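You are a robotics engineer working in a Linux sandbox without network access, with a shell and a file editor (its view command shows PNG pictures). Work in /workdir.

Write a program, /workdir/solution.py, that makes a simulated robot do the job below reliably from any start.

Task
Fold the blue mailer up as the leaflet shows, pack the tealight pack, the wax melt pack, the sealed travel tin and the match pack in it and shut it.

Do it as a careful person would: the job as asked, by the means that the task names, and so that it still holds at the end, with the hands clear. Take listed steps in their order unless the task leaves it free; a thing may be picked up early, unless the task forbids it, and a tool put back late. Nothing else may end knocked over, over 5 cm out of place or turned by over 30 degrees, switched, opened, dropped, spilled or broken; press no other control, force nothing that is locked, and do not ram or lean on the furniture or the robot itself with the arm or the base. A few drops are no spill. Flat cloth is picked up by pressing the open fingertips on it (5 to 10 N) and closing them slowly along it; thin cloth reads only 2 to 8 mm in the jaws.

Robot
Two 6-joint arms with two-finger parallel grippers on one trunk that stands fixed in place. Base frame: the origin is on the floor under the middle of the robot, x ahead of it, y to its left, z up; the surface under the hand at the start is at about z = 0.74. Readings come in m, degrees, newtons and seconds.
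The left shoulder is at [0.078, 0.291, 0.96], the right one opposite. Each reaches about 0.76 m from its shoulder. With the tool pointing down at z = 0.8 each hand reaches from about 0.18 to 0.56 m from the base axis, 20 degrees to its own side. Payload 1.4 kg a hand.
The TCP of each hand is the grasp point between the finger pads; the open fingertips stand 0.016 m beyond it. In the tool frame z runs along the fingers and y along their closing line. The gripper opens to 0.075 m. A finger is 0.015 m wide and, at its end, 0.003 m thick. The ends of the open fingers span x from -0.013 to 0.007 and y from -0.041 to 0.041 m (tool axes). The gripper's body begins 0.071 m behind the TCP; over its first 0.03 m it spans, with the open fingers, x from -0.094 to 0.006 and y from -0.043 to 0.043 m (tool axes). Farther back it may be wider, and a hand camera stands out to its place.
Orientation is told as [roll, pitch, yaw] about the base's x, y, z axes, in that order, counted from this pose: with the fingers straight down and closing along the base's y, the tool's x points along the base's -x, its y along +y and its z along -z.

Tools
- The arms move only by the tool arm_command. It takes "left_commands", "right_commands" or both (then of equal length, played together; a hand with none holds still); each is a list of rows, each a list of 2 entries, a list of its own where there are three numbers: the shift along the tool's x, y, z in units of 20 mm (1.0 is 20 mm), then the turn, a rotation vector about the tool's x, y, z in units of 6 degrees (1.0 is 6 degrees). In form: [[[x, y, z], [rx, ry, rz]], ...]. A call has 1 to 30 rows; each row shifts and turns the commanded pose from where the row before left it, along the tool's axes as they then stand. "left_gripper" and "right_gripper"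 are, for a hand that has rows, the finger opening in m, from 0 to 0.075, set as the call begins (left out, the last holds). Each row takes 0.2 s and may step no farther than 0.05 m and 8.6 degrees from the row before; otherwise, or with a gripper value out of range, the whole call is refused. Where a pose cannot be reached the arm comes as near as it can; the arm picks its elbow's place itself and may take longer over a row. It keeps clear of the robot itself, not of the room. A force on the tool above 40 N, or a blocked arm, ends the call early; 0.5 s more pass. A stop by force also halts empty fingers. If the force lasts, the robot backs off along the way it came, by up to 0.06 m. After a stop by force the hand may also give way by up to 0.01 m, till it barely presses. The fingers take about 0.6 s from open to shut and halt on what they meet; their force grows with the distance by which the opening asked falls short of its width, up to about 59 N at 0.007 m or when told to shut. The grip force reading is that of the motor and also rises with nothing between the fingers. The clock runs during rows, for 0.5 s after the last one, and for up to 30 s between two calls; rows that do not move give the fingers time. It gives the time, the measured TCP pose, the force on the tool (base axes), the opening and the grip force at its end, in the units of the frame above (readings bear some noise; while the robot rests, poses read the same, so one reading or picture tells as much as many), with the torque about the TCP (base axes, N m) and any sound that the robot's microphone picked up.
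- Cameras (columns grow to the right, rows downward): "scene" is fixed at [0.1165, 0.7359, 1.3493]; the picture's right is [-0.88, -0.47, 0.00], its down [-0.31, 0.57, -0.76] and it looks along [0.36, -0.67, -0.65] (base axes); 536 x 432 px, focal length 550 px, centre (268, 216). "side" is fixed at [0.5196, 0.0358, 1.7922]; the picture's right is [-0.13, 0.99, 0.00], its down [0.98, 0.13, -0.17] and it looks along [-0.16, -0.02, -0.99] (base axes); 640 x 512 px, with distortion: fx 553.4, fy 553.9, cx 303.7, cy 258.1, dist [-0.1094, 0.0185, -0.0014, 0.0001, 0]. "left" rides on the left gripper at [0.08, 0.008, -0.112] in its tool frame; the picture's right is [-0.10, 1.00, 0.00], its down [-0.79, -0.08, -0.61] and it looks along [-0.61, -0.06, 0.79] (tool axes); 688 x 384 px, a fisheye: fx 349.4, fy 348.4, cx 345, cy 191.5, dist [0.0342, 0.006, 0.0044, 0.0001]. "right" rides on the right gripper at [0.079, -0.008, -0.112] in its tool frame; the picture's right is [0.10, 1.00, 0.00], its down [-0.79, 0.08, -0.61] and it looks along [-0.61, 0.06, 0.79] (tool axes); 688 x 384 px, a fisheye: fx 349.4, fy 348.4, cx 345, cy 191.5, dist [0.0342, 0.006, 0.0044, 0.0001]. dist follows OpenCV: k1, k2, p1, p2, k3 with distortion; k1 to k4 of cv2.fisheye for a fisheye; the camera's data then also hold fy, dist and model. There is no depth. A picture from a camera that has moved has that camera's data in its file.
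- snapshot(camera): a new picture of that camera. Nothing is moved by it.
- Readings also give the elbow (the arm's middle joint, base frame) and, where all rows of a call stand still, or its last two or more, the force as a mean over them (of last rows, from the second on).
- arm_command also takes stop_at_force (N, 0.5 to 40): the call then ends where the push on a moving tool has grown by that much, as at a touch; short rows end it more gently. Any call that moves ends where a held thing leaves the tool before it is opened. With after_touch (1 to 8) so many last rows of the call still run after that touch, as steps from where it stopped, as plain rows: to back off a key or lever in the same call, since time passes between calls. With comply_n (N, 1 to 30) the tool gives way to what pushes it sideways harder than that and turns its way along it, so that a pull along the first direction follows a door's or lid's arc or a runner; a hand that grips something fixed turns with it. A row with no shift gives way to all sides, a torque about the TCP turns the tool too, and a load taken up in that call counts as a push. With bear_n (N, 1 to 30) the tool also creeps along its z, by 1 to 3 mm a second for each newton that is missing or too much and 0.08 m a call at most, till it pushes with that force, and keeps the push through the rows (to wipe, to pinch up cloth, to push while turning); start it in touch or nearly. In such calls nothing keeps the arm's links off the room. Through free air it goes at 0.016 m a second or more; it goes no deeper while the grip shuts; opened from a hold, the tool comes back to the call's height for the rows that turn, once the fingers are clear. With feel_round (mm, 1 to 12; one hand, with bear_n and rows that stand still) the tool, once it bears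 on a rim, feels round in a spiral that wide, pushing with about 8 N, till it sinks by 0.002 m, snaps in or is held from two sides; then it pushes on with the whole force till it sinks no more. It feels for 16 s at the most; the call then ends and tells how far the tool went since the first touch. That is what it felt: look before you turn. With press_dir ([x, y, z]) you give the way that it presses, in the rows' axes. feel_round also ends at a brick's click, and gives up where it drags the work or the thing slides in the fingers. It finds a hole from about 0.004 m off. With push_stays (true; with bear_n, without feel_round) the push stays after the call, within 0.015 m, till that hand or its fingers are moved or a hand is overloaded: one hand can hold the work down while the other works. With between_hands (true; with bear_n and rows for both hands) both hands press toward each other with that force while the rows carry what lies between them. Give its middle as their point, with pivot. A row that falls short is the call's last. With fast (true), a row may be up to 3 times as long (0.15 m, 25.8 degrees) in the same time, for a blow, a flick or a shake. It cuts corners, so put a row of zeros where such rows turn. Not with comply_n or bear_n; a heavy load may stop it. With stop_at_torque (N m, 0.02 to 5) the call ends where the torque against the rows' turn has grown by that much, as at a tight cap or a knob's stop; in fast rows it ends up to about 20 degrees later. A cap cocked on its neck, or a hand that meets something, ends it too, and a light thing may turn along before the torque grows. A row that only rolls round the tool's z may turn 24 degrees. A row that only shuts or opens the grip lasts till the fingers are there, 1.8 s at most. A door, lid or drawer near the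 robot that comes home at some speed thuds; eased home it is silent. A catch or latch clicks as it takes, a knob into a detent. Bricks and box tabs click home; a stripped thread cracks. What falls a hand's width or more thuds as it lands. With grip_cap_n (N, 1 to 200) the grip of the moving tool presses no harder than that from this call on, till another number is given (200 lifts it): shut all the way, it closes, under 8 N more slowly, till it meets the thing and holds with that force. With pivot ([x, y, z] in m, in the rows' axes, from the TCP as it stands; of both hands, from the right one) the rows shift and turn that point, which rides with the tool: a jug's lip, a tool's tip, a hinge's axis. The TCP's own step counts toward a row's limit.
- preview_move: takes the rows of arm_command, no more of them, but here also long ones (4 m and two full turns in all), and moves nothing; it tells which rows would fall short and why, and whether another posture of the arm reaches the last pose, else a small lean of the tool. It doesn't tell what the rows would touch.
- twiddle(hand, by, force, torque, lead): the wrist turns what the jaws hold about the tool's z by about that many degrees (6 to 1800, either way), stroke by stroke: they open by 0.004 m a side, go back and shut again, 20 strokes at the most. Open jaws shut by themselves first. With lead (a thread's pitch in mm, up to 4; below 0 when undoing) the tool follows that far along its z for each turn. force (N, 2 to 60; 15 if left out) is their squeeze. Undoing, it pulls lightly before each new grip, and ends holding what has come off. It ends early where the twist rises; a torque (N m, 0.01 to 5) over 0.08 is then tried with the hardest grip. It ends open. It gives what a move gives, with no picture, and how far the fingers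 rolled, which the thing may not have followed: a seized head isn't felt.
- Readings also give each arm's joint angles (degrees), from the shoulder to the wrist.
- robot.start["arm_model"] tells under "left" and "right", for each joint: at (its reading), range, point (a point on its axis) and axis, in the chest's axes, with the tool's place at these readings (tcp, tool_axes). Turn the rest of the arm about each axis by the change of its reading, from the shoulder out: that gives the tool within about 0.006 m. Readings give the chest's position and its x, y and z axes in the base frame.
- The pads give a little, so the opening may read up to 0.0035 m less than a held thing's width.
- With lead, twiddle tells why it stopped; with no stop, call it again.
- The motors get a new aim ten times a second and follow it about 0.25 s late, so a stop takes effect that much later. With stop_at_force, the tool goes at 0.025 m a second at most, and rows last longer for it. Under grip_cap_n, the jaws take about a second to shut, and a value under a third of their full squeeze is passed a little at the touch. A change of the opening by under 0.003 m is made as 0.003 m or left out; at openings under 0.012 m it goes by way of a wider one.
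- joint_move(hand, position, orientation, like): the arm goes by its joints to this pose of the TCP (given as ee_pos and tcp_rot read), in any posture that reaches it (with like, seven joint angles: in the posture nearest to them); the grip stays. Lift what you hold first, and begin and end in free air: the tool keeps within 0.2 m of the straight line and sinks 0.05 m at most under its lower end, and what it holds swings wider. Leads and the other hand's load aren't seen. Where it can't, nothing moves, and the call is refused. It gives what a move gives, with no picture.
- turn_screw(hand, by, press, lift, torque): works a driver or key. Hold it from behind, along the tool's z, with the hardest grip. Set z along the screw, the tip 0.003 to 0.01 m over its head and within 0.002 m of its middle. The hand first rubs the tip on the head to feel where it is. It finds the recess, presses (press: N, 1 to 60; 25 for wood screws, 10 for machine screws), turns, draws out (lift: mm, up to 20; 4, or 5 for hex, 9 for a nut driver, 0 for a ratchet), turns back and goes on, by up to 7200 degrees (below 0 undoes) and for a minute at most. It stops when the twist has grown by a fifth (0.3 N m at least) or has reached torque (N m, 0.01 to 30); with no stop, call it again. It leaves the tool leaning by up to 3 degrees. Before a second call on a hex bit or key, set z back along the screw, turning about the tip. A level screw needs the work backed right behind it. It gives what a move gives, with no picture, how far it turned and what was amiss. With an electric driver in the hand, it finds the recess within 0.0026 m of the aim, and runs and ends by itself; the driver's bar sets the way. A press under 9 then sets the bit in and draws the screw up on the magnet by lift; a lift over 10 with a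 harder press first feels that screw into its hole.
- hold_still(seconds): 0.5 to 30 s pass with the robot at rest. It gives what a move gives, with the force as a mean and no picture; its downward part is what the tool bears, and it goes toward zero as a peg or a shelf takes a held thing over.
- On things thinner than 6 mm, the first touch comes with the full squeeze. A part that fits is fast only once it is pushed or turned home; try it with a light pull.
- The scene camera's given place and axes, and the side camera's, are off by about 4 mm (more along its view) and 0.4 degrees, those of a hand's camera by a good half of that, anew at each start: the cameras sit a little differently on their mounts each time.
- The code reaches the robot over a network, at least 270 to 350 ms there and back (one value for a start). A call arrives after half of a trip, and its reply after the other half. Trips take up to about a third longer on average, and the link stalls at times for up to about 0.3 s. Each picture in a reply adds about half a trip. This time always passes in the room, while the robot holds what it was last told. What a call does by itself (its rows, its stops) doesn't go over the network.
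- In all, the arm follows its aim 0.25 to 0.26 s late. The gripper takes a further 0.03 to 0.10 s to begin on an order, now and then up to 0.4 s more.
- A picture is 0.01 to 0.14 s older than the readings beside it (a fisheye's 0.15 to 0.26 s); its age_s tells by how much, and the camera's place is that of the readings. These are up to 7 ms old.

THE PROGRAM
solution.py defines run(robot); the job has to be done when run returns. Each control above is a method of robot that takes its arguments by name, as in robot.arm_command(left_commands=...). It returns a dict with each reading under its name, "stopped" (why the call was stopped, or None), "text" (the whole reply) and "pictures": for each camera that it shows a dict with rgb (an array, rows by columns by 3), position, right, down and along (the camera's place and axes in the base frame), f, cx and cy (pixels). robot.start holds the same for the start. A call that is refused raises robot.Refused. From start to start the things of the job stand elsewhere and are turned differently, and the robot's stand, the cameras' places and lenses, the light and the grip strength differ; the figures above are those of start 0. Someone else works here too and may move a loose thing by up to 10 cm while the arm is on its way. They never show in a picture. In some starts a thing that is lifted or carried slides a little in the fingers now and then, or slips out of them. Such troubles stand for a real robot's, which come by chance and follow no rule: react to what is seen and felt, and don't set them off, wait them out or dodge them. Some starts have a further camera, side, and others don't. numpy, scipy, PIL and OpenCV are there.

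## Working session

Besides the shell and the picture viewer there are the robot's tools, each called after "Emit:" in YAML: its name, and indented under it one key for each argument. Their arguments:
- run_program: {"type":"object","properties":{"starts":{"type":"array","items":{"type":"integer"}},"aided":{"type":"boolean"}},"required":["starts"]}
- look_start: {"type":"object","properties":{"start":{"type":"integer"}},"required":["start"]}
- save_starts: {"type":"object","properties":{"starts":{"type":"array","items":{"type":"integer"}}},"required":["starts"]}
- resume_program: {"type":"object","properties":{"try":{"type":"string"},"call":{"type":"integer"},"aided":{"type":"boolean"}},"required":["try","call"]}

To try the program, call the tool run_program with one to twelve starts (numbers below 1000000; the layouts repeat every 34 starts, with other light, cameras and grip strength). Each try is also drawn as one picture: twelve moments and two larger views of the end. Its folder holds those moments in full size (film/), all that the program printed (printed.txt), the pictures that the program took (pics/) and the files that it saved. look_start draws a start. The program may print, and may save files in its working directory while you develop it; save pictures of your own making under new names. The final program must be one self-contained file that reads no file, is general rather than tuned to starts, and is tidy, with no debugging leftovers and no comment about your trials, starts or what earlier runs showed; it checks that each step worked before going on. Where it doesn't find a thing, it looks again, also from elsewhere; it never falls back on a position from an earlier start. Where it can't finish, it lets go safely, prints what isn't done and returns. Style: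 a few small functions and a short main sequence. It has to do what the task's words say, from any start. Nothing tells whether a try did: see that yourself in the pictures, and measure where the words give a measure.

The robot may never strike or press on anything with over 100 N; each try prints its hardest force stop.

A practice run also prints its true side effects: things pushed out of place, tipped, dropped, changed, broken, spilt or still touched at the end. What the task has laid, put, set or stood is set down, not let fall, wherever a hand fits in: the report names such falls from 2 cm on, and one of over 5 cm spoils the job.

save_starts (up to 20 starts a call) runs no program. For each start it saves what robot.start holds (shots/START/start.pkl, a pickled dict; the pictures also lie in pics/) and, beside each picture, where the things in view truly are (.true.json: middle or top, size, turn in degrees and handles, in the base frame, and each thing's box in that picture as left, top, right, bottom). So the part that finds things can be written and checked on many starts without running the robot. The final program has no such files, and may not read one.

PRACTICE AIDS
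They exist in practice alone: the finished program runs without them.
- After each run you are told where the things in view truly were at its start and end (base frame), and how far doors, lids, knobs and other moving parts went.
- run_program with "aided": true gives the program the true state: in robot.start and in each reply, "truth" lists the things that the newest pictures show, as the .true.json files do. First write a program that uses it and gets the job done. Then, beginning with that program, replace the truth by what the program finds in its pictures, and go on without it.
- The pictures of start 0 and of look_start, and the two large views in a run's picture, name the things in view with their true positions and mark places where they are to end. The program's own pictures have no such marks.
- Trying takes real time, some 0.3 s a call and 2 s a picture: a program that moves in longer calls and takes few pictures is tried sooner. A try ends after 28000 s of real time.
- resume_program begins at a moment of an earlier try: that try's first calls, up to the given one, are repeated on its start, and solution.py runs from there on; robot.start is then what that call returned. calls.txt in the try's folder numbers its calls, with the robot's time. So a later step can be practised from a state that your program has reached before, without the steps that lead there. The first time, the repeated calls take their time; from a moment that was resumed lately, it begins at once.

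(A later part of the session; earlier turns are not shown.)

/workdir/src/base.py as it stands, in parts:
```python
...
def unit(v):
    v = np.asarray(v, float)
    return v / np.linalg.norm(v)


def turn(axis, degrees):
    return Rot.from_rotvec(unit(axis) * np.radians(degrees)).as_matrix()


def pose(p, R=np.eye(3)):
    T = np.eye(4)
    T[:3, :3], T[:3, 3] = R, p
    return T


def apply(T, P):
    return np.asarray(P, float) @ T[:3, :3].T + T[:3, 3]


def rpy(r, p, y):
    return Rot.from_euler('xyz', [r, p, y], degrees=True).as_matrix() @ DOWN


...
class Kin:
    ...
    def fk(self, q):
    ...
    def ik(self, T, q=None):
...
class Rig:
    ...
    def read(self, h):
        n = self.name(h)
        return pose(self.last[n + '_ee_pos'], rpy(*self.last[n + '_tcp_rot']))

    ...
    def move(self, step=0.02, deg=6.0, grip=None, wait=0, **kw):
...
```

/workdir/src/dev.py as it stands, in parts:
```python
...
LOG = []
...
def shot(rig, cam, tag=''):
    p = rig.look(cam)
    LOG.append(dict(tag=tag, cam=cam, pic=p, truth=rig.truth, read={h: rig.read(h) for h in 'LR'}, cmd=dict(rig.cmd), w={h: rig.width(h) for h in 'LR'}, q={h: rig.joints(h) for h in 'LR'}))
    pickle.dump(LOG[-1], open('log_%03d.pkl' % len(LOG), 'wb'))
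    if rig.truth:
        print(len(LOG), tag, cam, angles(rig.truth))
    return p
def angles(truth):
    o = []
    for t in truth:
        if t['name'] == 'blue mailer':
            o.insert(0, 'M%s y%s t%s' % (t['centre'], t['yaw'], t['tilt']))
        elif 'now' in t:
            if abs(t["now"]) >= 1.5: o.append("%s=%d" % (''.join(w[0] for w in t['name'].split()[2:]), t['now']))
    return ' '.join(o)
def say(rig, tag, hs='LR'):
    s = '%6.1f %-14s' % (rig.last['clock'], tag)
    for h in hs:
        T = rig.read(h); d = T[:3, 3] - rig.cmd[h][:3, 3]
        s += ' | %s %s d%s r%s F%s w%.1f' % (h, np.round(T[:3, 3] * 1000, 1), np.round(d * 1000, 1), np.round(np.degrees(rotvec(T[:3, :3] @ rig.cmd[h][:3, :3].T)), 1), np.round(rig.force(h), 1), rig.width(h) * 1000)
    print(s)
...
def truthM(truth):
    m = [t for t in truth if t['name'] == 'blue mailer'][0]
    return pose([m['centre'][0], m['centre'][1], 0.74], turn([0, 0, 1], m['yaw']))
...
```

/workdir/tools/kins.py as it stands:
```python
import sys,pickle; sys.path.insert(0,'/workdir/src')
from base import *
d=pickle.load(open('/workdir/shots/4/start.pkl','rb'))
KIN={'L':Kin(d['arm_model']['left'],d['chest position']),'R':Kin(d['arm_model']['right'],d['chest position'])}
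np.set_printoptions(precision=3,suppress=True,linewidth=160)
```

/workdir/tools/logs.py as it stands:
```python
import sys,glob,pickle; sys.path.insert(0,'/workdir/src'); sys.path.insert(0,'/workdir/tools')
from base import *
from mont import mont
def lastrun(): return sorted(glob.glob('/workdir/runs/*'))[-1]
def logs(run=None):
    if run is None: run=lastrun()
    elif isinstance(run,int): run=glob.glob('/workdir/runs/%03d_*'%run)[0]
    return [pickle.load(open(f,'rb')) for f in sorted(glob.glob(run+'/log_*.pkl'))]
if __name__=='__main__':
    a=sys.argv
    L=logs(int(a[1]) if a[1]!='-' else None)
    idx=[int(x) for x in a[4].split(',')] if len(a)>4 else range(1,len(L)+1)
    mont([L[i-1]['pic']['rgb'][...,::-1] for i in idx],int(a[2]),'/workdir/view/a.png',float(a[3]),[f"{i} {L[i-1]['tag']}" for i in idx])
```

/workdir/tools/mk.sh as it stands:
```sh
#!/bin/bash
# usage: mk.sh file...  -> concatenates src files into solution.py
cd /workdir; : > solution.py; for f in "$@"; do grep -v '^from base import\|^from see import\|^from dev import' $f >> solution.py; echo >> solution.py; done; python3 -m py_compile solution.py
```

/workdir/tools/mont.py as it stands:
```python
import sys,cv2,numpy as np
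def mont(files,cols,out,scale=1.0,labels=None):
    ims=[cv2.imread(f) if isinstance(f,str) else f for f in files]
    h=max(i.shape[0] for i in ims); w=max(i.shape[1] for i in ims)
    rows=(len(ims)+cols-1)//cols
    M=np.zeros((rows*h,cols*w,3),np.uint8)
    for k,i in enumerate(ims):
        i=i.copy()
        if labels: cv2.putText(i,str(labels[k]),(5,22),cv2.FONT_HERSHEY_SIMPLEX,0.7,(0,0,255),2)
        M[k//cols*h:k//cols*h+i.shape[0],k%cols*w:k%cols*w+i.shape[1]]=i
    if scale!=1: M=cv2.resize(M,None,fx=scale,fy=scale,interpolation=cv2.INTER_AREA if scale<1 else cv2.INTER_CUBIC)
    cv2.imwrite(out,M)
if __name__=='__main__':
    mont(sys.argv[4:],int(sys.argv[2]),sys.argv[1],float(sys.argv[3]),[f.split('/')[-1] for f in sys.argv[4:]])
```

View /workdir/view/a.png

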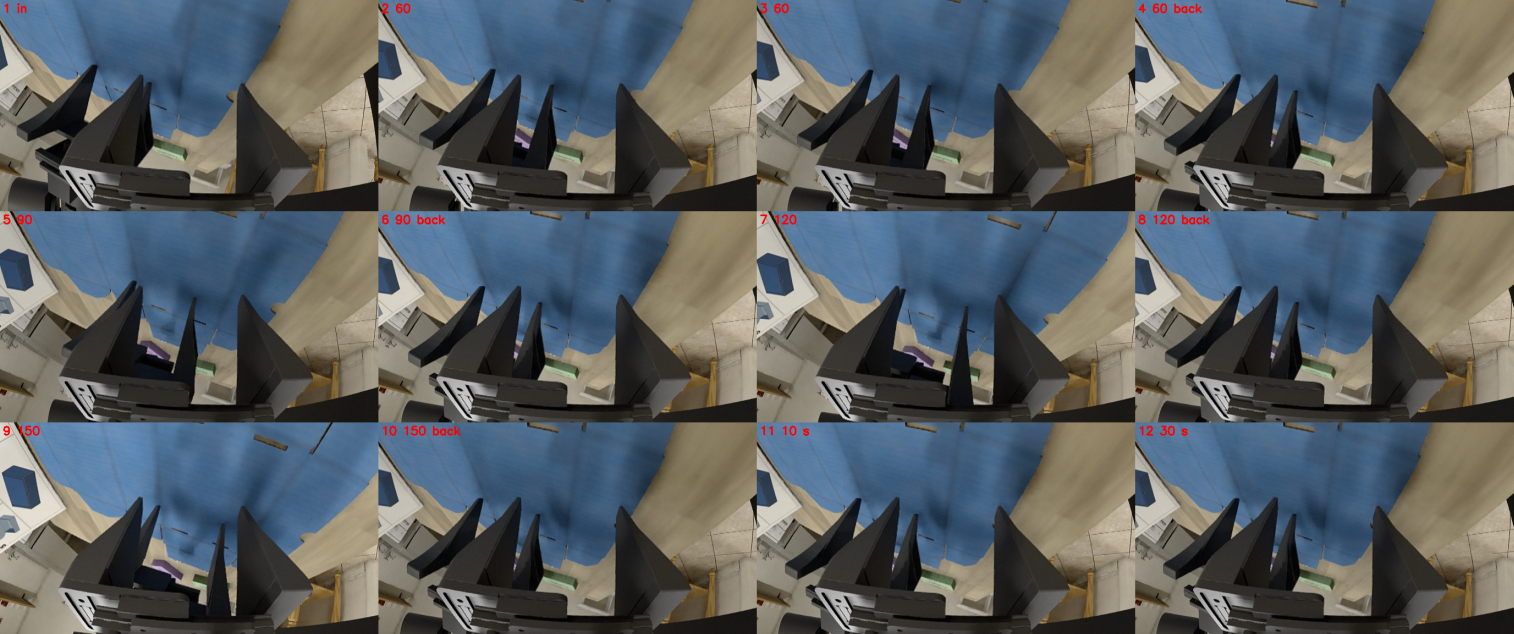

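```bash
cd /workdir; cat > src/blank.py <<'E'
from base import *

CARD = 0.0025


def mirrored(points):
    return points + [(-x, y) for x, y in points[::-1]]


def build_panels():
    """name -> (parent, point on the crease, its axis, outline) in mm, in the flat blank's frame."""
    X, Y = np.array([1.0, 0, 0]), np.array([0, 1.0, 0])
    panels = {
        'base': (None, None, None, mirrored([(93, -59), (93, 59)])),
        'front': ('base', (0, -59), -X, mirrored([(0, -106), (6, -108), (9, -112), (10, -116.5), (90, -116.5), (90, -59)])),
        'back': ('base', (0, 59), X, mirrored([(90, 59), (90, 117)])),
        'lid': ('back', (0, 117), X, mirrored([(82, 117), (82, 231.4)])),
        'tuck': ('lid', (0, 231.4), X, mirrored([(77.5, 231.4), (77.5, 264), (75, 273), (69, 280), (60, 283)])),
    }
    ear = [(90, 62), (140, 62), (145, 66), (145, 98), (121, 112), (90, 115)]
    for side, s in (('L', -1), ('R', 1)):
        parts = {
            'outer': ('base', 93.2, [(93.2, -59.5), (151.2, -59.5), (151.2, 59.5), (93.2, 59.5)]),
            'top': ('outer' + side, 151.2, [(151.2, -55.5), (158, -55.5), (158, 55.5), (151.2, 55.5)]),
            'inner': ('top' + side, 158, [(158, -55.5), (214, -52.5), (214, 52.5), (158, 55.5)]),
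            'fear': ('front', 90, [(x, -y) for x, y in ear[::-1]]),
            'bear': ('back', 90, ear),
            'wing': ('lid', 82, [(82, 120), (92, 122), (103, 129), (113, 139), (122, 152), (131, 168), (131, 207), (82, 225)]),
        }
        for name, (parent, x, outline) in parts.items():
            panels[name + side] = (parent, (s * x, 0), -s * Y, [(s * u, v) for u, v in outline][::s])
    return panels


PANELS = build_panels()


def panel_poses(angles):
    poses = {'base': np.eye(4)}
    for name, (parent, point, axis, _) in PANELS.items():
        if parent:
            R, p = turn(axis, angles.get(name, 0.0)), np.array([*point, CARD * 500]) / 1000
            poses[name] = poses[parent] @ pose(p - R @ p, R)
    return poses
E
cat > tools/model.py <<'E'
import sys; sys.path.insert(0,'/workdir/tools'); sys.path.insert(0,'/workdir/src')
from kins import *
from blank import *
from scipy.spatial import ConvexHull, cKDTree
def boxv(x,y,z): return np.array([[a,b,c] for a in x for b in y for c in z],float)
def cyl(a,b,r,n=10):
    a,b=np.array(a,float),np.array(b,float); d=unit(b-a); u=unit(np.cross(d,[.3,.5,.8])); v=np.cross(d,u)
    return np.array([p+r*(np.cos(t)*u+np.sin(t)*v) for p in (a,b) for t in np.arange(n)*2*np.pi/n])
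SECT=[(16,-6,2.5),(-10,-31,7.5),(-30,-50,15),(-50,-70,26),(-58,-78,29),(-72,-80,29)]
def hand_parts(w,h='L'):
    w=w*1000; P=[]
    for s in (-1,1):
        for (z0,x0,t0),(z1,x1,t1) in zip(SECT,SECT[1:]):
            P.append(('f%+d'%s,np.vstack([boxv((x0,7),(s*w/2,s*(w/2+t0)),(z0,)),boxv((x1,7),(s*w/2,s*(w/2+t1)),(z1,))])))
    P.append(('rail',boxv((-94,7),(-45,45),(-100,-71))))
    P.append(('motor',cyl((-44,0,-100),(-44,0,-170),30)))
    y=8 if h=='L' else -8
    P.append(('rod',cyl((-15,0,-128),(85,y,-121),5,6)))
    P.append(('cam',boxv((-12,12),(-12,12),(-12,12))@turn([0,1,0],37).T+[87,y,-121]))
    return [(n,v/1000) for n,v in P]
def arm_parts(h,T,w,q0=None):
    K=KIN[h]; q,m=K.ik(T,q0); F,pts,ax=K.fk(q)
    P=[(n,apply(T,v)) for n,v in hand_parts(w,h)]
    wc=apply(T,[-0.044,0,-0.166])
    P.append(('j6',cyl(wc-0.03*unit(pts[4]-wc),pts[4]+0.04*unit(pts[4]-wc),0.033)))
    P.append(('j5',cyl(pts[3]-0.038*ax[3],pts[3]+0.038*ax[3],0.035)))
    P.append(('j56',cyl(pts[3],pts[4],0.033)))
    P.append(('fore',cyl(pts[2],pts[3],0.038)))
    P.append(('upper',cyl(pts[1],pts[2],0.042)))
    return P,q,m
def mailer_parts(M,ang):
    Ps=panel_poses(ang); out=[]
    for n,(_,_,_,o) in PANELS.items():
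        v=np.array([[x/1000,y/1000,z] for x,y in o for z in (0,CARD)])
        out.append((n,apply(M@Ps[n],v)))
    return out
def gjk(A,B):
    # distance between convex hulls (Gilbert's algorithm with small QP)
    from scipy.optimize import nnls
    S=[A[0]-B[0]]; v=S[0]
    for _ in range(30):
        p=A[np.argmin(A@v)]-B[np.argmax(B@v)]
        if v@v-v@p<1e-9+1e-3*(v@v): break
        S.append(p); W=np.array(S)
        l,_=nnls(np.vstack([W.T*100,np.ones(len(W))*10]),[0,0,0,10]); l/=l.sum()
        v=l@W; S=[s for s,k in zip(S,l) if k>1e-9]
        if v@v<1e-10: return 0.0
    return float(np.linalg.norm(v))
def clearance(P,Q,limit=0.04,skip=()):
    out={}
    for n,a in P:
        lo,hi=a.min(0),a.max(0)
        for m,b in Q:
            if (n,m) in skip: continue
            if np.linalg.norm(np.maximum(0,np.maximum(lo-b.max(0),b.min(0)-hi)))>limit: continue
            d=gjk(a,b)
            if d<limit: out[n,m]=min(out.get((n,m),1),d)
    return sorted((round(d*1000),k[0],k[1]) for k,d in out.items())
def lowest(P): 
    return sorted((round((v[:,2].min()-0.74)*1000),n) for n,v in P if not n.startswith('f') )[0]
def render(groups,view,centre,scale=1400,size=(520,440)):
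    az,el=np.radians(view); d=np.array([np.cos(el)*np.cos(az),np.cos(el)*np.sin(az),-np.sin(el)])
    r=np.array([np.sin(az),-np.cos(az),0]); dn=np.cross(d,r); B=np.array([r,dn,d])
    W,H=size; img=np.full((H,W,3),235,np.uint8); zb=np.full((H,W),9.,np.float32)
    for parts,col in groups:
        for n,v in parts:
            try: hull=ConvexHull(v)
            except Exception: continue
            c=(v-centre)@B.T; uv=c[:,:2]*scale+[W/2,H/2]
            for tri,eq in zip(hull.simplices,hull.equations):
                nn=B@eq[:3]
                if nn[2]>-1e-3: continue
                t=uv[tri]; x0,y0=np.maximum(np.floor(t.min(0)).astype(int),0); x1,y1=np.minimum(np.ceil(t.max(0)).astype(int)+1,[W,H])
                if x1<=x0 or y1<=y0: continue
                m=np.zeros((y1-y0,x1-x0),np.uint8); cv2.fillConvexPoly(m,np.round((t-[x0,y0])*16).astype(np.int32),1,shift=4)
                X,Y=np.meshgrid(np.arange(x0,x1),np.arange(y0,y1))
                z=c[tri[0],2]-(nn[0]*(X-t[0,0])+nn[1]*(Y-t[0,1]))/scale/nn[2]
                z=np.clip(z,c[tri,2].min(),c[tri,2].max())
                k=(m>0)&(z<zb[y0:y1,x0:x1]); zb[y0:y1,x0:x1][k]=z[k]
                img[y0:y1,x0:x1][k]=np.array(col)*(0.55+0.45*abs(nn@unit([.4,.5,.75])))
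    e=(np.abs(cv2.Laplacian(np.minimum(zb,1),cv2.CV_32F))>0.004); img[e]=img[e]//2
    return img
def check(M,ang,L=None,R=None,wl=0,wr=0,show=None,views=((0,35),(90,5),(0,89)),quiet=False):
    G=[(mailer_parts(M,ang),(230,150,70))]; A={}; s=''
    for h,T,w,col in (('L',L,wl,(90,200,90)),('R',R,wr,(90,90,230))):
        if T is None: continue
        P,q,m=arm_parts(h,T,w); A[h]=P; G.append((P,col))
        s+=f" {h}: m{m:.0f} low{lowest(P)} {[c for c in clearance(P,G[0][0],0.012)][:6]}"
    if len(A)==2: s+=f" LR {clearance(A['L'],A['R'])[:3]}"
    if not quiet: print(s.replace("'",""))
    ims=[render(G,v,M[:3,3]+[0,0,0.07]) for v in views] if show is not None else None
    if show is not None: show+=ims
    return s
TIP=np.array([0.001,0,0.016])
def at(M,p,R,s=0,w=0):
    return pose(apply(M,np.array(p)/1000.)-R@(TIP+[0,s*w/2,0]),R)
from mont import mont
E
python3 - <<'E'
import sys; sys.path.insert(0,'/workdir/tools')
from model import *
M=pose([0.426,0.05,0.74],turn([0,0,1],-88)); S=[]
RL = turn([1,0,0],-35) @ rpy(0,0,-90)
RR = turn([0,1,0],-15) @ turn([1,0,0],25) @ rpy(0,0,90)
check(M,{},at(M,[-30,10,2],RL),at(M,[40,-117,0],RR,1,.075),.075,.075,S)
RL = rpy(0,0,-60); RR = turn([0,1,0],-20) @ rpy(0,0,90)
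for p,a in (([25,-117,0],0),([25,-59,43],90),([25,-20,20],150)):
    check(M,{'front':a},at(M,[25,150,2],rpy(0,0,-90)),at(M,p,RR,1,.075),0,.075,S if a==90 else None)
mont(S,3,'view/a.png')
E
```

```text
 L: m54 low(52, cam) [(0, f+1, base), (0, f-1, base), (8, f+1, back)] R: m54 low(72, rail) [(0, f+1, front)] LR [(9, rail, f-1), (15, f-1, f-1), (20, f-1, rail)]
 L: m-99 low(89, rail) [(0, f+1, lid), (0, f-1, lid)] R: m58 low(79, rail) [(0, f+1, front)] LR [(0, fore, j56), (0, fore, j6), (0, upper, j6)]
 L: m-99 low(89, rail) [(0, f+1, lid), (0, f-1, lid)] R: m47 low(122, rail) [(0, f+1, front)] LR [(0, fore, j56), (0, fore, j6), (0, fore, motor)]
 L: m-99 low(89, rail) [(0, f+1, lid), (0, f-1, lid)] R: m47 low(99, rail) [(0, f+1, front)] LR [(0, fore, j5), (0, fore, j56), (0, fore, j6)]
```

View /workdir/view/a.png

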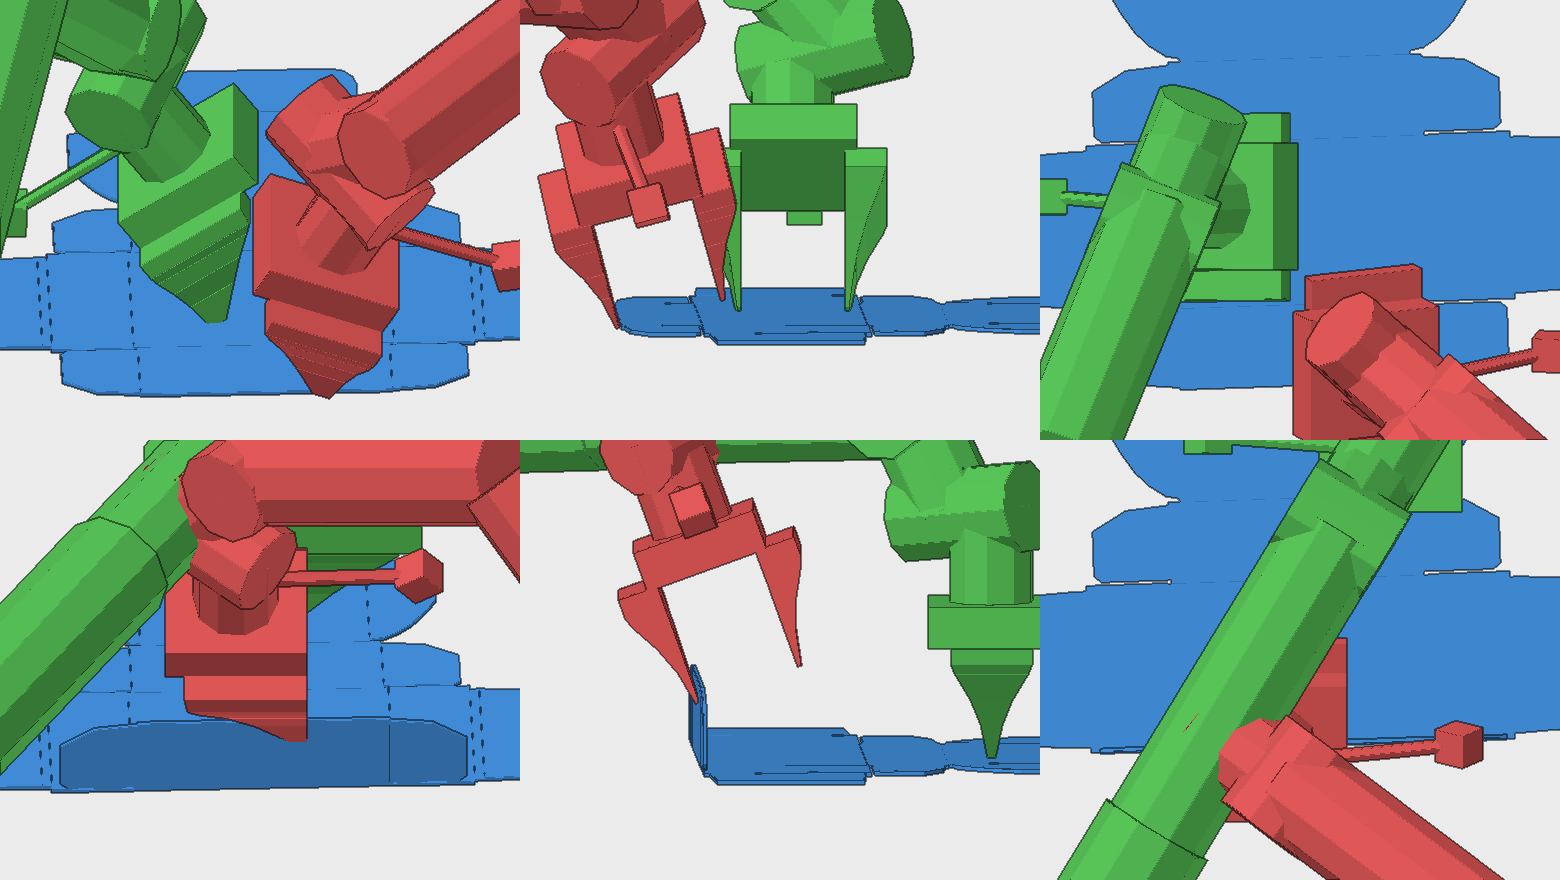

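```bash
cd /workdir; python3 - <<'E'
import re
s=open('src/dev.py').read()
s=s[:s.index('def at(')]+'''def at(M, p, R, s=0, w=0.075):
    return pose(apply(M, np.array(p) / 1000.) - R @ (TIP + [0, s * w / 2, 0]), R)
'''
open('src/dev.py','w').write(s)
E
cat > src/e4.py <<'E'
def run(robot):
    rig = Rig(robot)
    M = truthM(robot.start['truth'])
    RL = rpy(-25,0,0); RR = rpy(20,0,0)
    fb = lambda p: at(M,p,RR,-1)
    rig.move(L=at(M,[-30,100,40],RL), R=fb([-30,-135,60]), grip={'L':0}, wait=2)
    rig.move(L=at(M,[-30,100,-30],RL), R=fb([-30,-135,-6]), step=0.007, wait=1); say(rig,'down')
    rig.move(R=fb([-30,-92,-3]), step=0.004, wait=1); say(rig,'in','R')
    shot(rig,'right','in')
    def arc(a,r): return fb([-30,-59-r*np.cos(np.radians(a)), r*np.sin(np.radians(a))])
    rig.move(R=[fb([-30,-92,15]), arc(45,40),arc(60,40)], step=0.003, wait=1); say(rig,'60','R')
    prev=60
    for top in [60,90,120,150]:
        rig.move(R=[arc(a,43) for a in range(prev,top+1,10)], step=0.005, wait=1); say(rig,'%d'%top,'R')
        shot(rig,'right','%d'%top)
        rig.move(R=[arc(a,43) for a in range(top,14,-10)], step=0.008, wait=1)
        shot(rig,'right','%d back'%top)
        prev=20
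    robot.hold_still(seconds=10)
    shot(rig,'right','10 s')
    robot.hold_still(seconds=20)
    shot(rig,'right','30 s')
E
tools/mk.sh src/base.py src/dev.py src/e4.py
```

```text
(no output)
```

Emit:
run_program:
  starts: [11]
  aided: true

```text
start 11: the program ran to its end; ended at 79 s after 25 calls; force stops 0; side effects: sampler box front is still touched; sampler box back is still touched; picture: runs/009_start11/film.png
truly, at the start (base frame, m): blue mailer middle [0.422, -0.116, 0.741], turned -1.0 degrees; tealight pack middle [0.351, 0.283, 0.749], turned 172.0 degrees; blue mailer inside top [0.422, -0.112, 0.743], turned -1.0 degrees; wax melt pack middle [0.283, 0.164, 0.749], turned -119.0 degrees; sealed travel tin middle [0.34, -0.34, 0.75], turned 129.0 degrees; match pack middle [0.246, -0.329, 0.748], turned 150.0 degrees; blue mailer left lid wing middle [0.321, 0.06, 0.741], turned to 0.0 degrees (shut 90.0, open 0.0); blue mailer left back ear middle [0.307, -0.028, 0.741], turned to 0.0 degrees (shut 90.0, open 0.0); blue mailer left front ear middle [0.305, -0.202, 0.741], turned to -0.0 degrees (shut 90.0, open 0.0); blue mailer front wall middle [0.421, -0.204, 0.741], turned to 0.0 degrees (shut 90.0, open 0.0); blue mailer left outer wall middle [0.3, -0.115, 0.741], turned to -0.0 degrees (shut 90.0, open 0.0); blue mailer left wall top middle [0.267, -0.115, 0.741], turned to 0.0 degrees (shut 90.0, open 0.0); blue mailer lid middle [0.424, 0.058, 0.741], turned to -0.0 degrees (shut 90.0, open 0.0); blue mailer left inner wall middle [0.236, -0.114, 0.741], turned to 0.0 degrees (shut 90.0, open 0.0); blue mailer back wall middle [0.423, -0.028, 0.741], turned to -0.0 degrees (shut 90.0, open 0.0); blue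 mailer tuck flap middle [0.425, 0.141, 0.741], turned to -0.0 degrees (shut 90.0, open 0.0)
truly, at the end (base frame, m): blue mailer middle [0.422, -0.116, 0.745], turned -1.0 degrees; tealight pack middle [0.351, 0.283, 0.749], turned 172.0 degrees; blue mailer inside top [0.422, -0.112, 0.747], turned -1.0 degrees; wax melt pack middle [0.283, 0.164, 0.749], turned -119.0 degrees; sealed travel tin middle [0.34, -0.34, 0.75], turned 129.0 degrees; match pack middle [0.246, -0.329, 0.748], turned 150.0 degrees; blue mailer back wall middle [0.424, -0.028, 0.742], turned to 3.6 degrees (shut 90.0, open 0.0); blue mailer front wall middle [0.419, -0.204, 0.752], turned to 2.9 degrees (shut 90.0, open 0.0); blue mailer lid middle [0.426, 0.058, 0.742], turned to 0.8 degrees (shut 90.0, open 0.0); blue mailer left front ear middle [0.303, -0.2, 0.752], turned to 0.0 degrees (shut 90.0, open 0.0); blue mailer left back ear middle [0.308, -0.027, 0.742], turned to 0.0 degrees (shut 90.0, open 0.0); blue mailer left lid wing middle [0.323, 0.062, 0.742], turned to 0.1 degrees (shut 90.0, open 0.0); blue mailer left outer wall middle [0.299, -0.113, 0.745], turned to 0.0 degrees (shut 90.0, open 0.0); blue mailer right lid wing middle [0.529, 0.057, 0.742], turned to 0.0 degrees (shut 90.0, open 0.0); blue mailer tuck flap middle [0.428, 0.141, 0.743], turned to -0.0 degrees (shut 90.0, open 0.0); blue mailer right back ear middle [0.54, -0.033, 0.742], turned to 0.0 degrees (shut 90.0, open 0.0)
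truly, parts that move: blue mailer left lid wing turns from 90 (shut) to 0 (open) degrees: 0 at the start, 0 to 0.1 on the way, 0.1 at the end; blue mailer left back ear turns from 90 (shut) to 0 (open) degrees: 0 at the start, 0 to 0 on the way, 0 at the end; blue mailer left front ear turns from 90 (shut) to 0 (open) degrees: -0 at the start, -0 to -0 on the way, 0 at the end; blue mailer front wall turns from 90 (shut) to 0 (open) degrees: 0 at the start, 0 to 4.7 on the way, 2.9 at the end; blue mailer left outer wall turns from 90 (shut) to 0 (open) degrees: -0 at the start, -0 to -0 on the way, 0 at the end; blue mailer left wall top turns from 90 (shut) to 0 (open) degrees: 0 at the start, 0 to 0 on the way, 0 at the end; blue mailer lid turns from 90 (shut) to 0 (open) degrees: -0 at the start, -0 to 1.3 on the way, 0.8 at the end; blue mailer left inner wall turns from 90 (shut) to 0 (open) degrees: 0 at the start, 0 to 0 on the way, 0 at the end
   6.5 down           | L [394.8 -11.1 758.7] d[ 0.1 -2.4 34.2] r[-2.5  1.4 -0.1] F[-3.4  4.5 12. ] w0.0 | R [ 392.1 -221.   767.5] d[ 1.5 -0.3  5.6] r[-0.1 -0.1 -0.1] F[0.1 0.8 4. ] w74.8
   9.7 in             | R [ 392.1 -197.8  765.9] d[  0.7 -20.1   1. ] r[-4.  -0.1 -0.9] F[-2.3 -5.1  3.3] w75.1
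1 in right M[0.423, -0.118, 0.742] y-1.0 t0
  14.2 60             | R [ 392.3 -193.7  792.1] d[  0.7 -29.  -10.4] r[-6.3 -0.1 -0.8] F[ 1.2 -6.  -1.1] w75.1
  15.3 60             | R [ 392.4 -193.9  794.7] d[  0.8 -27.7 -10.4] r[-6.3  0.  -0.8] F[ 0.4 -6.3 -1. ] w75.1
2 60 right M[0.423, -0.117, 0.751] y-1.0 t8 bw=7 fw=2
3 60 back right M[0.423, -0.118, 0.746] y-1.0 t4 bw=3 fw=2
  22.2 90             | R [ 392.8 -189.1  799.4] d[  0.8 -44.4 -11.5] r[-9.8 -0.1 -1.2] F[ -0.5 -10.4   0.3] w75.1
4 90 right M[0.423, -0.117, 0.753] y-1.0 t10 bw=9 fw=3
5 90 back right M[0.423, -0.118, 0.745] y-1.0 t4 bw=3 fw=2
  30.9 120            | R [ 393.1 -185.7  795.8] d[  0.7 -62.5  -9.3] r[-13.5   0.1  -1.4] F[ -2.5 -14.2   2.5] w75.1
6 120 right M[0.423, -0.117, 0.752] y-1.0 t10 fw=4 bw=9
7 120 back right M[0.423, -0.117, 0.746] y-1.0 t4 bw=3 fw=2
  41.4 150            | R [ 391.1 -184.3  777.1] d[ -1.5 -76.8 -12.3] r[-16.7   0.6  -1.5] F[ -0.9 -15.8   1.7] w75.1
8 150 right M[0.422, -0.116, 0.746] y-1.0 t4 fw=4 bw=4
9 150 back right M[0.421, -0.116, 0.746] y-1.0 t4 bw=3 fw=2
10 10 s right M[0.421, -0.116, 0.745] y-1.0 t4 bw=3 fw=2
11 30 s right M[0.422, -0.116, 0.745] y-1.0 t4 bw=3 fw=2
```

```bash
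cd /workdir; python3 tools/logs.py - 4 0.55
```

```text
(no output)
```

View /workdir/view/a.png

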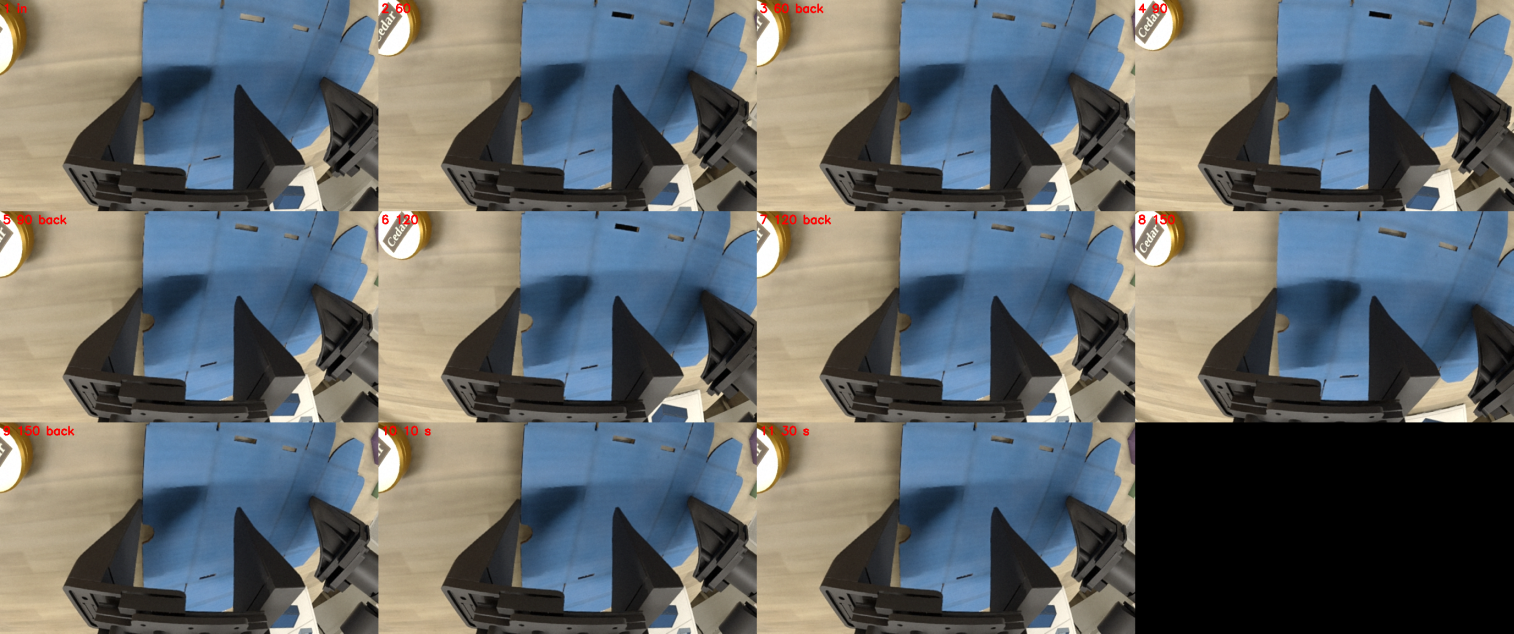

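```bash
cd /workdir; python3 - <<'E'
import sys; sys.path.insert(0,'/workdir/tools')
from model import *
M=pose([0.422,-0.116,0.74],turn([0,0,1],-1))
RL = rpy(-42,0,0); RR = rpy(25,0,0)
for a in (0,90,120,150):
    p=[-30,-59-43*np.cos(np.radians(a)),43*np.sin(np.radians(a))]
    check(M,{'front':a},at(M,[-30,35,2],RL),at(M,p,RR,-1,.02),0,.02)
E
sed -i 's/RL = rpy(-25,0,0); RR = rpy(20,0,0)/RL = rpy(-42,0,0); RR = rpy(25,0,0)/; s/at(M,p,RR,-1)/at(M,p,RR,-1,0.02)/; s/\[-30,100,/[-30,35,/g; s/grip={.L.:0}/grip={"L":0,"R":0.02}/' src/e4.py
tools/mk.sh src/base.py src/dev.py src/e4.py
```

```text
 L: m54 low(37, rail) [(0, f+1, base), (0, f-1, base), (11, f+1, back)] R: m57 low(64, rail) [(0, f-1, front), (6, f+1, front)] LR []
 L: m54 low(37, rail) [(0, f+1, base), (0, f-1, base), (11, f+1, back)] R: m52 low(107, rail) [(0, f-1, front)] LR []
 L: m54 low(37, rail) [(0, f+1, base), (0, f-1, base), (11, f+1, back)] R: m54 low(101, rail) [(0, f-1, front), (7, f+1, front)] LR []
 L: m54 low(37, rail) [(0, f+1, base), (0, f-1, base), (11, f+1, back)] R: m58 low(86, rail) [(0, f-1, front), (5, f+1, front)] LR []
```

Emit:
run_program:
  starts: [11]
  aided: true

```text
start 11: the program ran to its end; ended at 79 s after 25 calls; force stops 0; side effects: sampler box is still touched; picture: runs/010_start11/film.png
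truly, at the start (base frame, m): blue mailer middle [0.422, -0.116, 0.741], turned -1.0 degrees; tealight pack middle [0.351, 0.283, 0.749], turned 172.0 degrees; blue mailer inside top [0.422, -0.112, 0.743], turned -1.0 degrees; wax melt pack middle [0.283, 0.164, 0.749], turned -119.0 degrees; sealed travel tin middle [0.34, -0.34, 0.75], turned 129.0 degrees; match pack middle [0.246, -0.329, 0.748], turned 150.0 degrees; blue mailer left lid wing middle [0.321, 0.06, 0.741], turned to 0.0 degrees (shut 90.0, open 0.0); blue mailer left back ear middle [0.307, -0.028, 0.741], turned to 0.0 degrees (shut 90.0, open 0.0); blue mailer left front ear middle [0.305, -0.202, 0.741], turned to -0.0 degrees (shut 90.0, open 0.0); blue mailer front wall middle [0.421, -0.204, 0.741], turned to 0.0 degrees (shut 90.0, open 0.0); blue mailer left outer wall middle [0.3, -0.115, 0.741], turned to -0.0 degrees (shut 90.0, open 0.0); blue mailer left wall top middle [0.267, -0.115, 0.741], turned to 0.0 degrees (shut 90.0, open 0.0); blue mailer lid middle [0.424, 0.058, 0.741], turned to -0.0 degrees (shut 90.0, open 0.0); blue mailer left inner wall middle [0.236, -0.114, 0.741], turned to 0.0 degrees (shut 90.0, open 0.0); blue mailer back wall middle [0.423, -0.028, 0.741], turned to -0.0 degrees (shut 90.0, open 0.0); blue mailer tuck flap middle [0.425, 0.141, 0.741], turned to -0.0 degrees (shut 90.0, open 0.0)
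truly, at the end (base frame, m): blue mailer middle [0.427, -0.116, 0.741], turned -1.0 degrees; tealight pack middle [0.351, 0.283, 0.749], turned 172.0 degrees; blue mailer inside top [0.428, -0.112, 0.743], turned -1.0 degrees; wax melt pack middle [0.283, 0.164, 0.749], turned -119.0 degrees; sealed travel tin middle [0.34, -0.34, 0.75], turned 129.0 degrees; match pack middle [0.246, -0.329, 0.748], turned 150.0 degrees; blue mailer front wall middle [0.426, -0.204, 0.742], turned to 0.9 degrees (shut 90.0, open 0.0); blue mailer back wall middle [0.429, -0.028, 0.741], turned to 0.0 degrees (shut 90.0, open 0.0); blue mailer left front ear middle [0.31, -0.201, 0.742], turned to 0.0 degrees (shut 90.0, open 0.0); blue mailer left back ear middle [0.313, -0.027, 0.742], turned to 0.0 degrees (shut 90.0, open 0.0); blue mailer left outer wall middle [0.305, -0.114, 0.741], turned to 0.0 degrees (shut 90.0, open 0.0); blue mailer lid middle [0.431, 0.058, 0.741], turned to -0.0 degrees (shut 90.0, open 0.0); blue mailer right back ear middle [0.545, -0.031, 0.742], turned to 0.0 degrees (shut 90.0, open 0.0); blue mailer left wall top middle [0.273, -0.113, 0.741], turned to 0.0 degrees (shut 90.0, open 0.0); blue mailer right outer wall middle [0.55, -0.118, 0.742], turned to 0.0 degrees (shut 90.0, open 0.0); blue mailer right front ear middle [0.542, -0.205, 0.742], turned to 0.0 degrees (shut 90.0, open 0.0)
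truly, parts that move: blue mailer left lid wing turns from 90 (shut) to 0 (open) degrees: 0 at the start, 0 to 0 on the way, 0 at the end; blue mailer left back ear turns from 90 (shut) to 0 (open) degrees: 0 at the start, 0 to 0 on the way, 0 at the end; blue mailer left front ear turns from 90 (shut) to 0 (open) degrees: -0 at the start, -0 to -0 on the way, 0 at the end; blue mailer front wall turns from 90 (shut) to 0 (open) degrees: 0 at the start, 0 to 0.9 on the way, 0.9 at the end; blue mailer left outer wall turns from 90 (shut) to 0 (open) degrees: -0 at the start, -0 to -0 on the way, 0 at the end; blue mailer left wall top turns from 90 (shut) to 0 (open) degrees: 0 at the start, 0 to 0 on the way, 0 at the end; blue mailer lid turns from 90 (shut) to 0 (open) degrees: -0 at the start, -0 to -0 on the way, -0 at the end; blue mailer left inner wall turns from 90 (shut) to 0 (open) degrees: 0 at the start, 0 to 0 on the way, 0 at the end
   6.7 down           | L [401.4 -85.  759.2] d[  7.8 -15.2  37.3] r[-5.9 -1.3 -1.5] F[-1.7  1.3  7.4] w0.0 | R [ 391.6 -248.6  757.2] d[ 1.  -0.4  4.5] r[-0.3 -0.2 -0. ] F[-0.1  0.7  2.9] w19.4
   9.9 in             | R [ 395.  -225.6  757.4] d[  3.6 -20.4   1.7] r[-4.5 -0.5 -0.6] F[ 0.4 -5.   1.5] w20.0
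1 in right M[0.427, -0.116, 0.741] y-1.0 t0
  14.3 60             | R [ 391.3 -195.   789. ] d[-0.3 -2.8 -4.4] r[-1.  0.  0.] F[ 0.9 -0.1 -0.4] w19.7
  15.5 60             | R [ 390.9 -195.8  791.5] d[-0.7 -2.1 -4.5] r[-1.   0.1 -0.1] F[-0.4  0.3 -1.7] w19.7
2 60 right M[0.427, -0.116, 0.741] y-1.0 t0
3 60 back right M[0.427, -0.116, 0.741] y-1.0 t0
  22.4 90             | R [ 388.8 -174.1  798.3] d[-3.2 -1.9 -3.4] r[-0.5  0.6  0. ] F[ 0.6 -0.3 -0.8] w19.7
4 90 right M[0.427, -0.116, 0.741] y-1.0 t0
5 90 back right M[0.427, -0.116, 0.741] y-1.0 t0
  31.1 120            | R [ 391.3 -152.8  797.9] d[-1.1 -2.1  1.9] r[-0.1  0.1  0. ] F[-1.4 -0.7 -0.3] w19.7
6 120 right M[0.427, -0.116, 0.741] y-1.0 t0
7 120 back right M[0.427, -0.116, 0.741] y-1.0 t0
  41.5 150            | R [ 392.  -134.6  782.1] d[-0.6  0.3  1.9] r[0.2 0.2 0.1] F[ 0.1 -0.4 -0.9] w19.7
8 150 right M[0.427, -0.116, 0.741] y-1.0 t0
9 150 back right M[0.427, -0.116, 0.741] y-1.0 t0
10 10 s right M[0.427, -0.116, 0.741] y-1.0 t0
11 30 s right M[0.427, -0.116, 0.741] y-1.0 t0
```

```bash
cd /workdir; python3 tools/logs.py - 4 0.55
```

```text
(no output)
```

View /workdir/view/a.png

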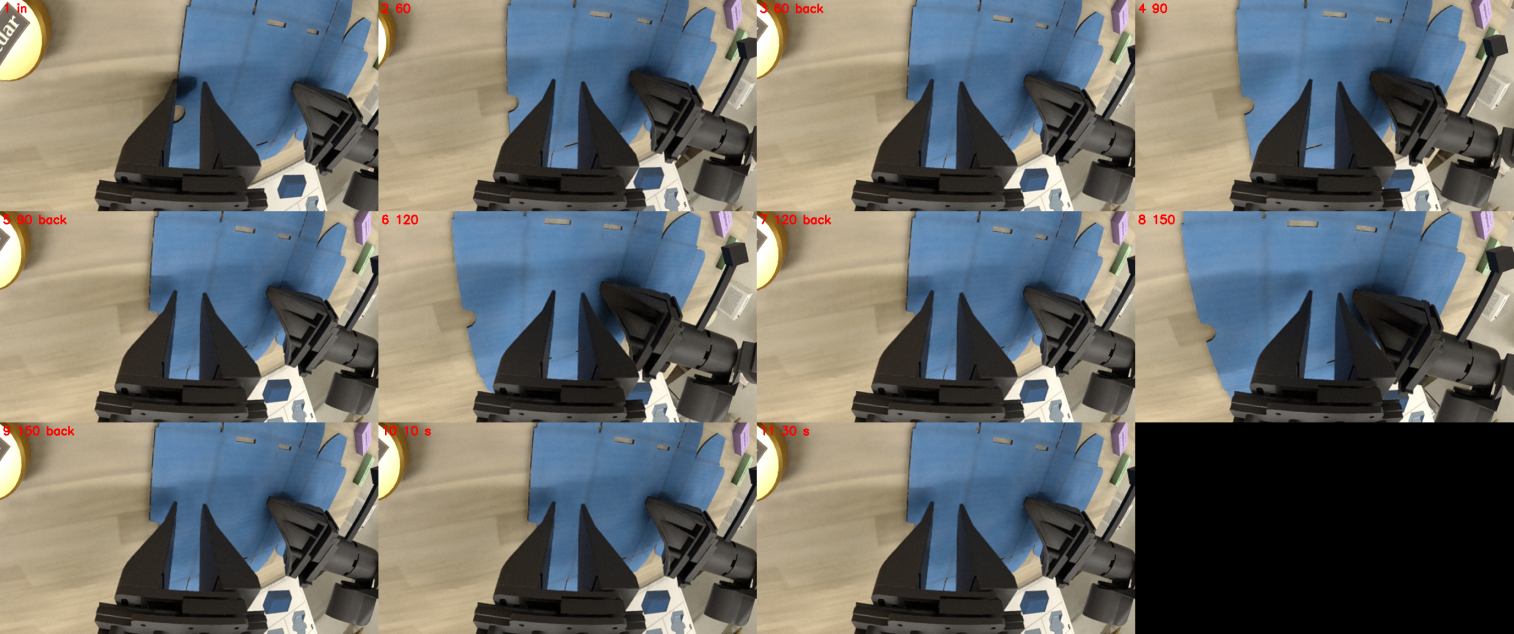

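```bash
cd /workdir
cat > src/e5.py <<'E'
def run(robot):
    rig = Rig(robot)
    M = truthM(robot.start['truth'])
    pickle.dump({k:v for k,v in robot.start.items()}, open('start.pkl','wb'))
    rng = np.random.default_rng(1)
    kin = {h: Kin(robot.start['arm_model'][rig.name(h)], robot.start['chest position']) for h in 'LR'}
    park = {'L': pose([0.28,0.33,0.93], rpy(0,0,0)), 'R': pose([0.28,-0.33,0.93], rpy(0,0,0))}
    rig.move(L=park['L'], R=park['R'], step=0.04, wait=1); shot(rig,'scene'); shot(rig,'side')
    def rec(h,tag):
        shot(rig, rig.name(h), tag); LOG[-1]['last']={k:v for k,v in rig.last.items() if k!='pictures'}
        pickle.dump(LOG[-1], open('log_%03d.pkl' % len(LOG), 'wb'))
    for h,s in (('L',1),('R',-1)):
        n=0
        while n<12:
            R = turn([1,0,0],-s*rng.uniform(-5,40)) @ turn([0,1,0],rng.uniform(-25,10)) @ rpy(0,0,-s*rng.uniform(-30,90))
            T = pose([rng.uniform(.33,.52), 0.03+s*rng.uniform(-.03,.16), rng.uniform(.83,.9)], R)
            if kin[h].ik(T)[1]<12: continue
            n+=1
            rig.move(**{h:T}, step=0.03, deg=8, wait=3, grip={h:0.075 if n<7 else 0.0}); rec(h,'free')
        for R,p in ((rpy(-s*25,0,0),[0.40,0.04+s*.07]),(rpy(0,-15,-s*50),[0.44,0.04+s*.05])):
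            P = lambda d: pose(np.array([*p,0.7425])+np.array(d)/1000-R@TIP,R)
            rig.move(**{h:P([0,0,50])}, step=0.03, deg=8)
            rig.move(**{h:P([0,0,15])}, step=0.01, wait=3); rec(h,'free')
            for d in ([0,0,-8],[0,0,-25],[15,0,-25],[-15,0,-25],[0,15,-25],[0,-15,-25],[0,0,-25]):
                rig.move(**{h:P(d)}, step=0.008, wait=3); rec(h,'press')
            rig.move(**{h:P([0,0,80])}, step=0.02)
        rig.move(**{h:park[h]}, step=0.04, deg=8)
E
sed -i 's/^    if rig.truth:/    if rig.truth and tag not in ("free","press"):/' src/dev.py
tools/mk.sh src/base.py src/dev.py src/e5.py
```

```text
(no output)
```

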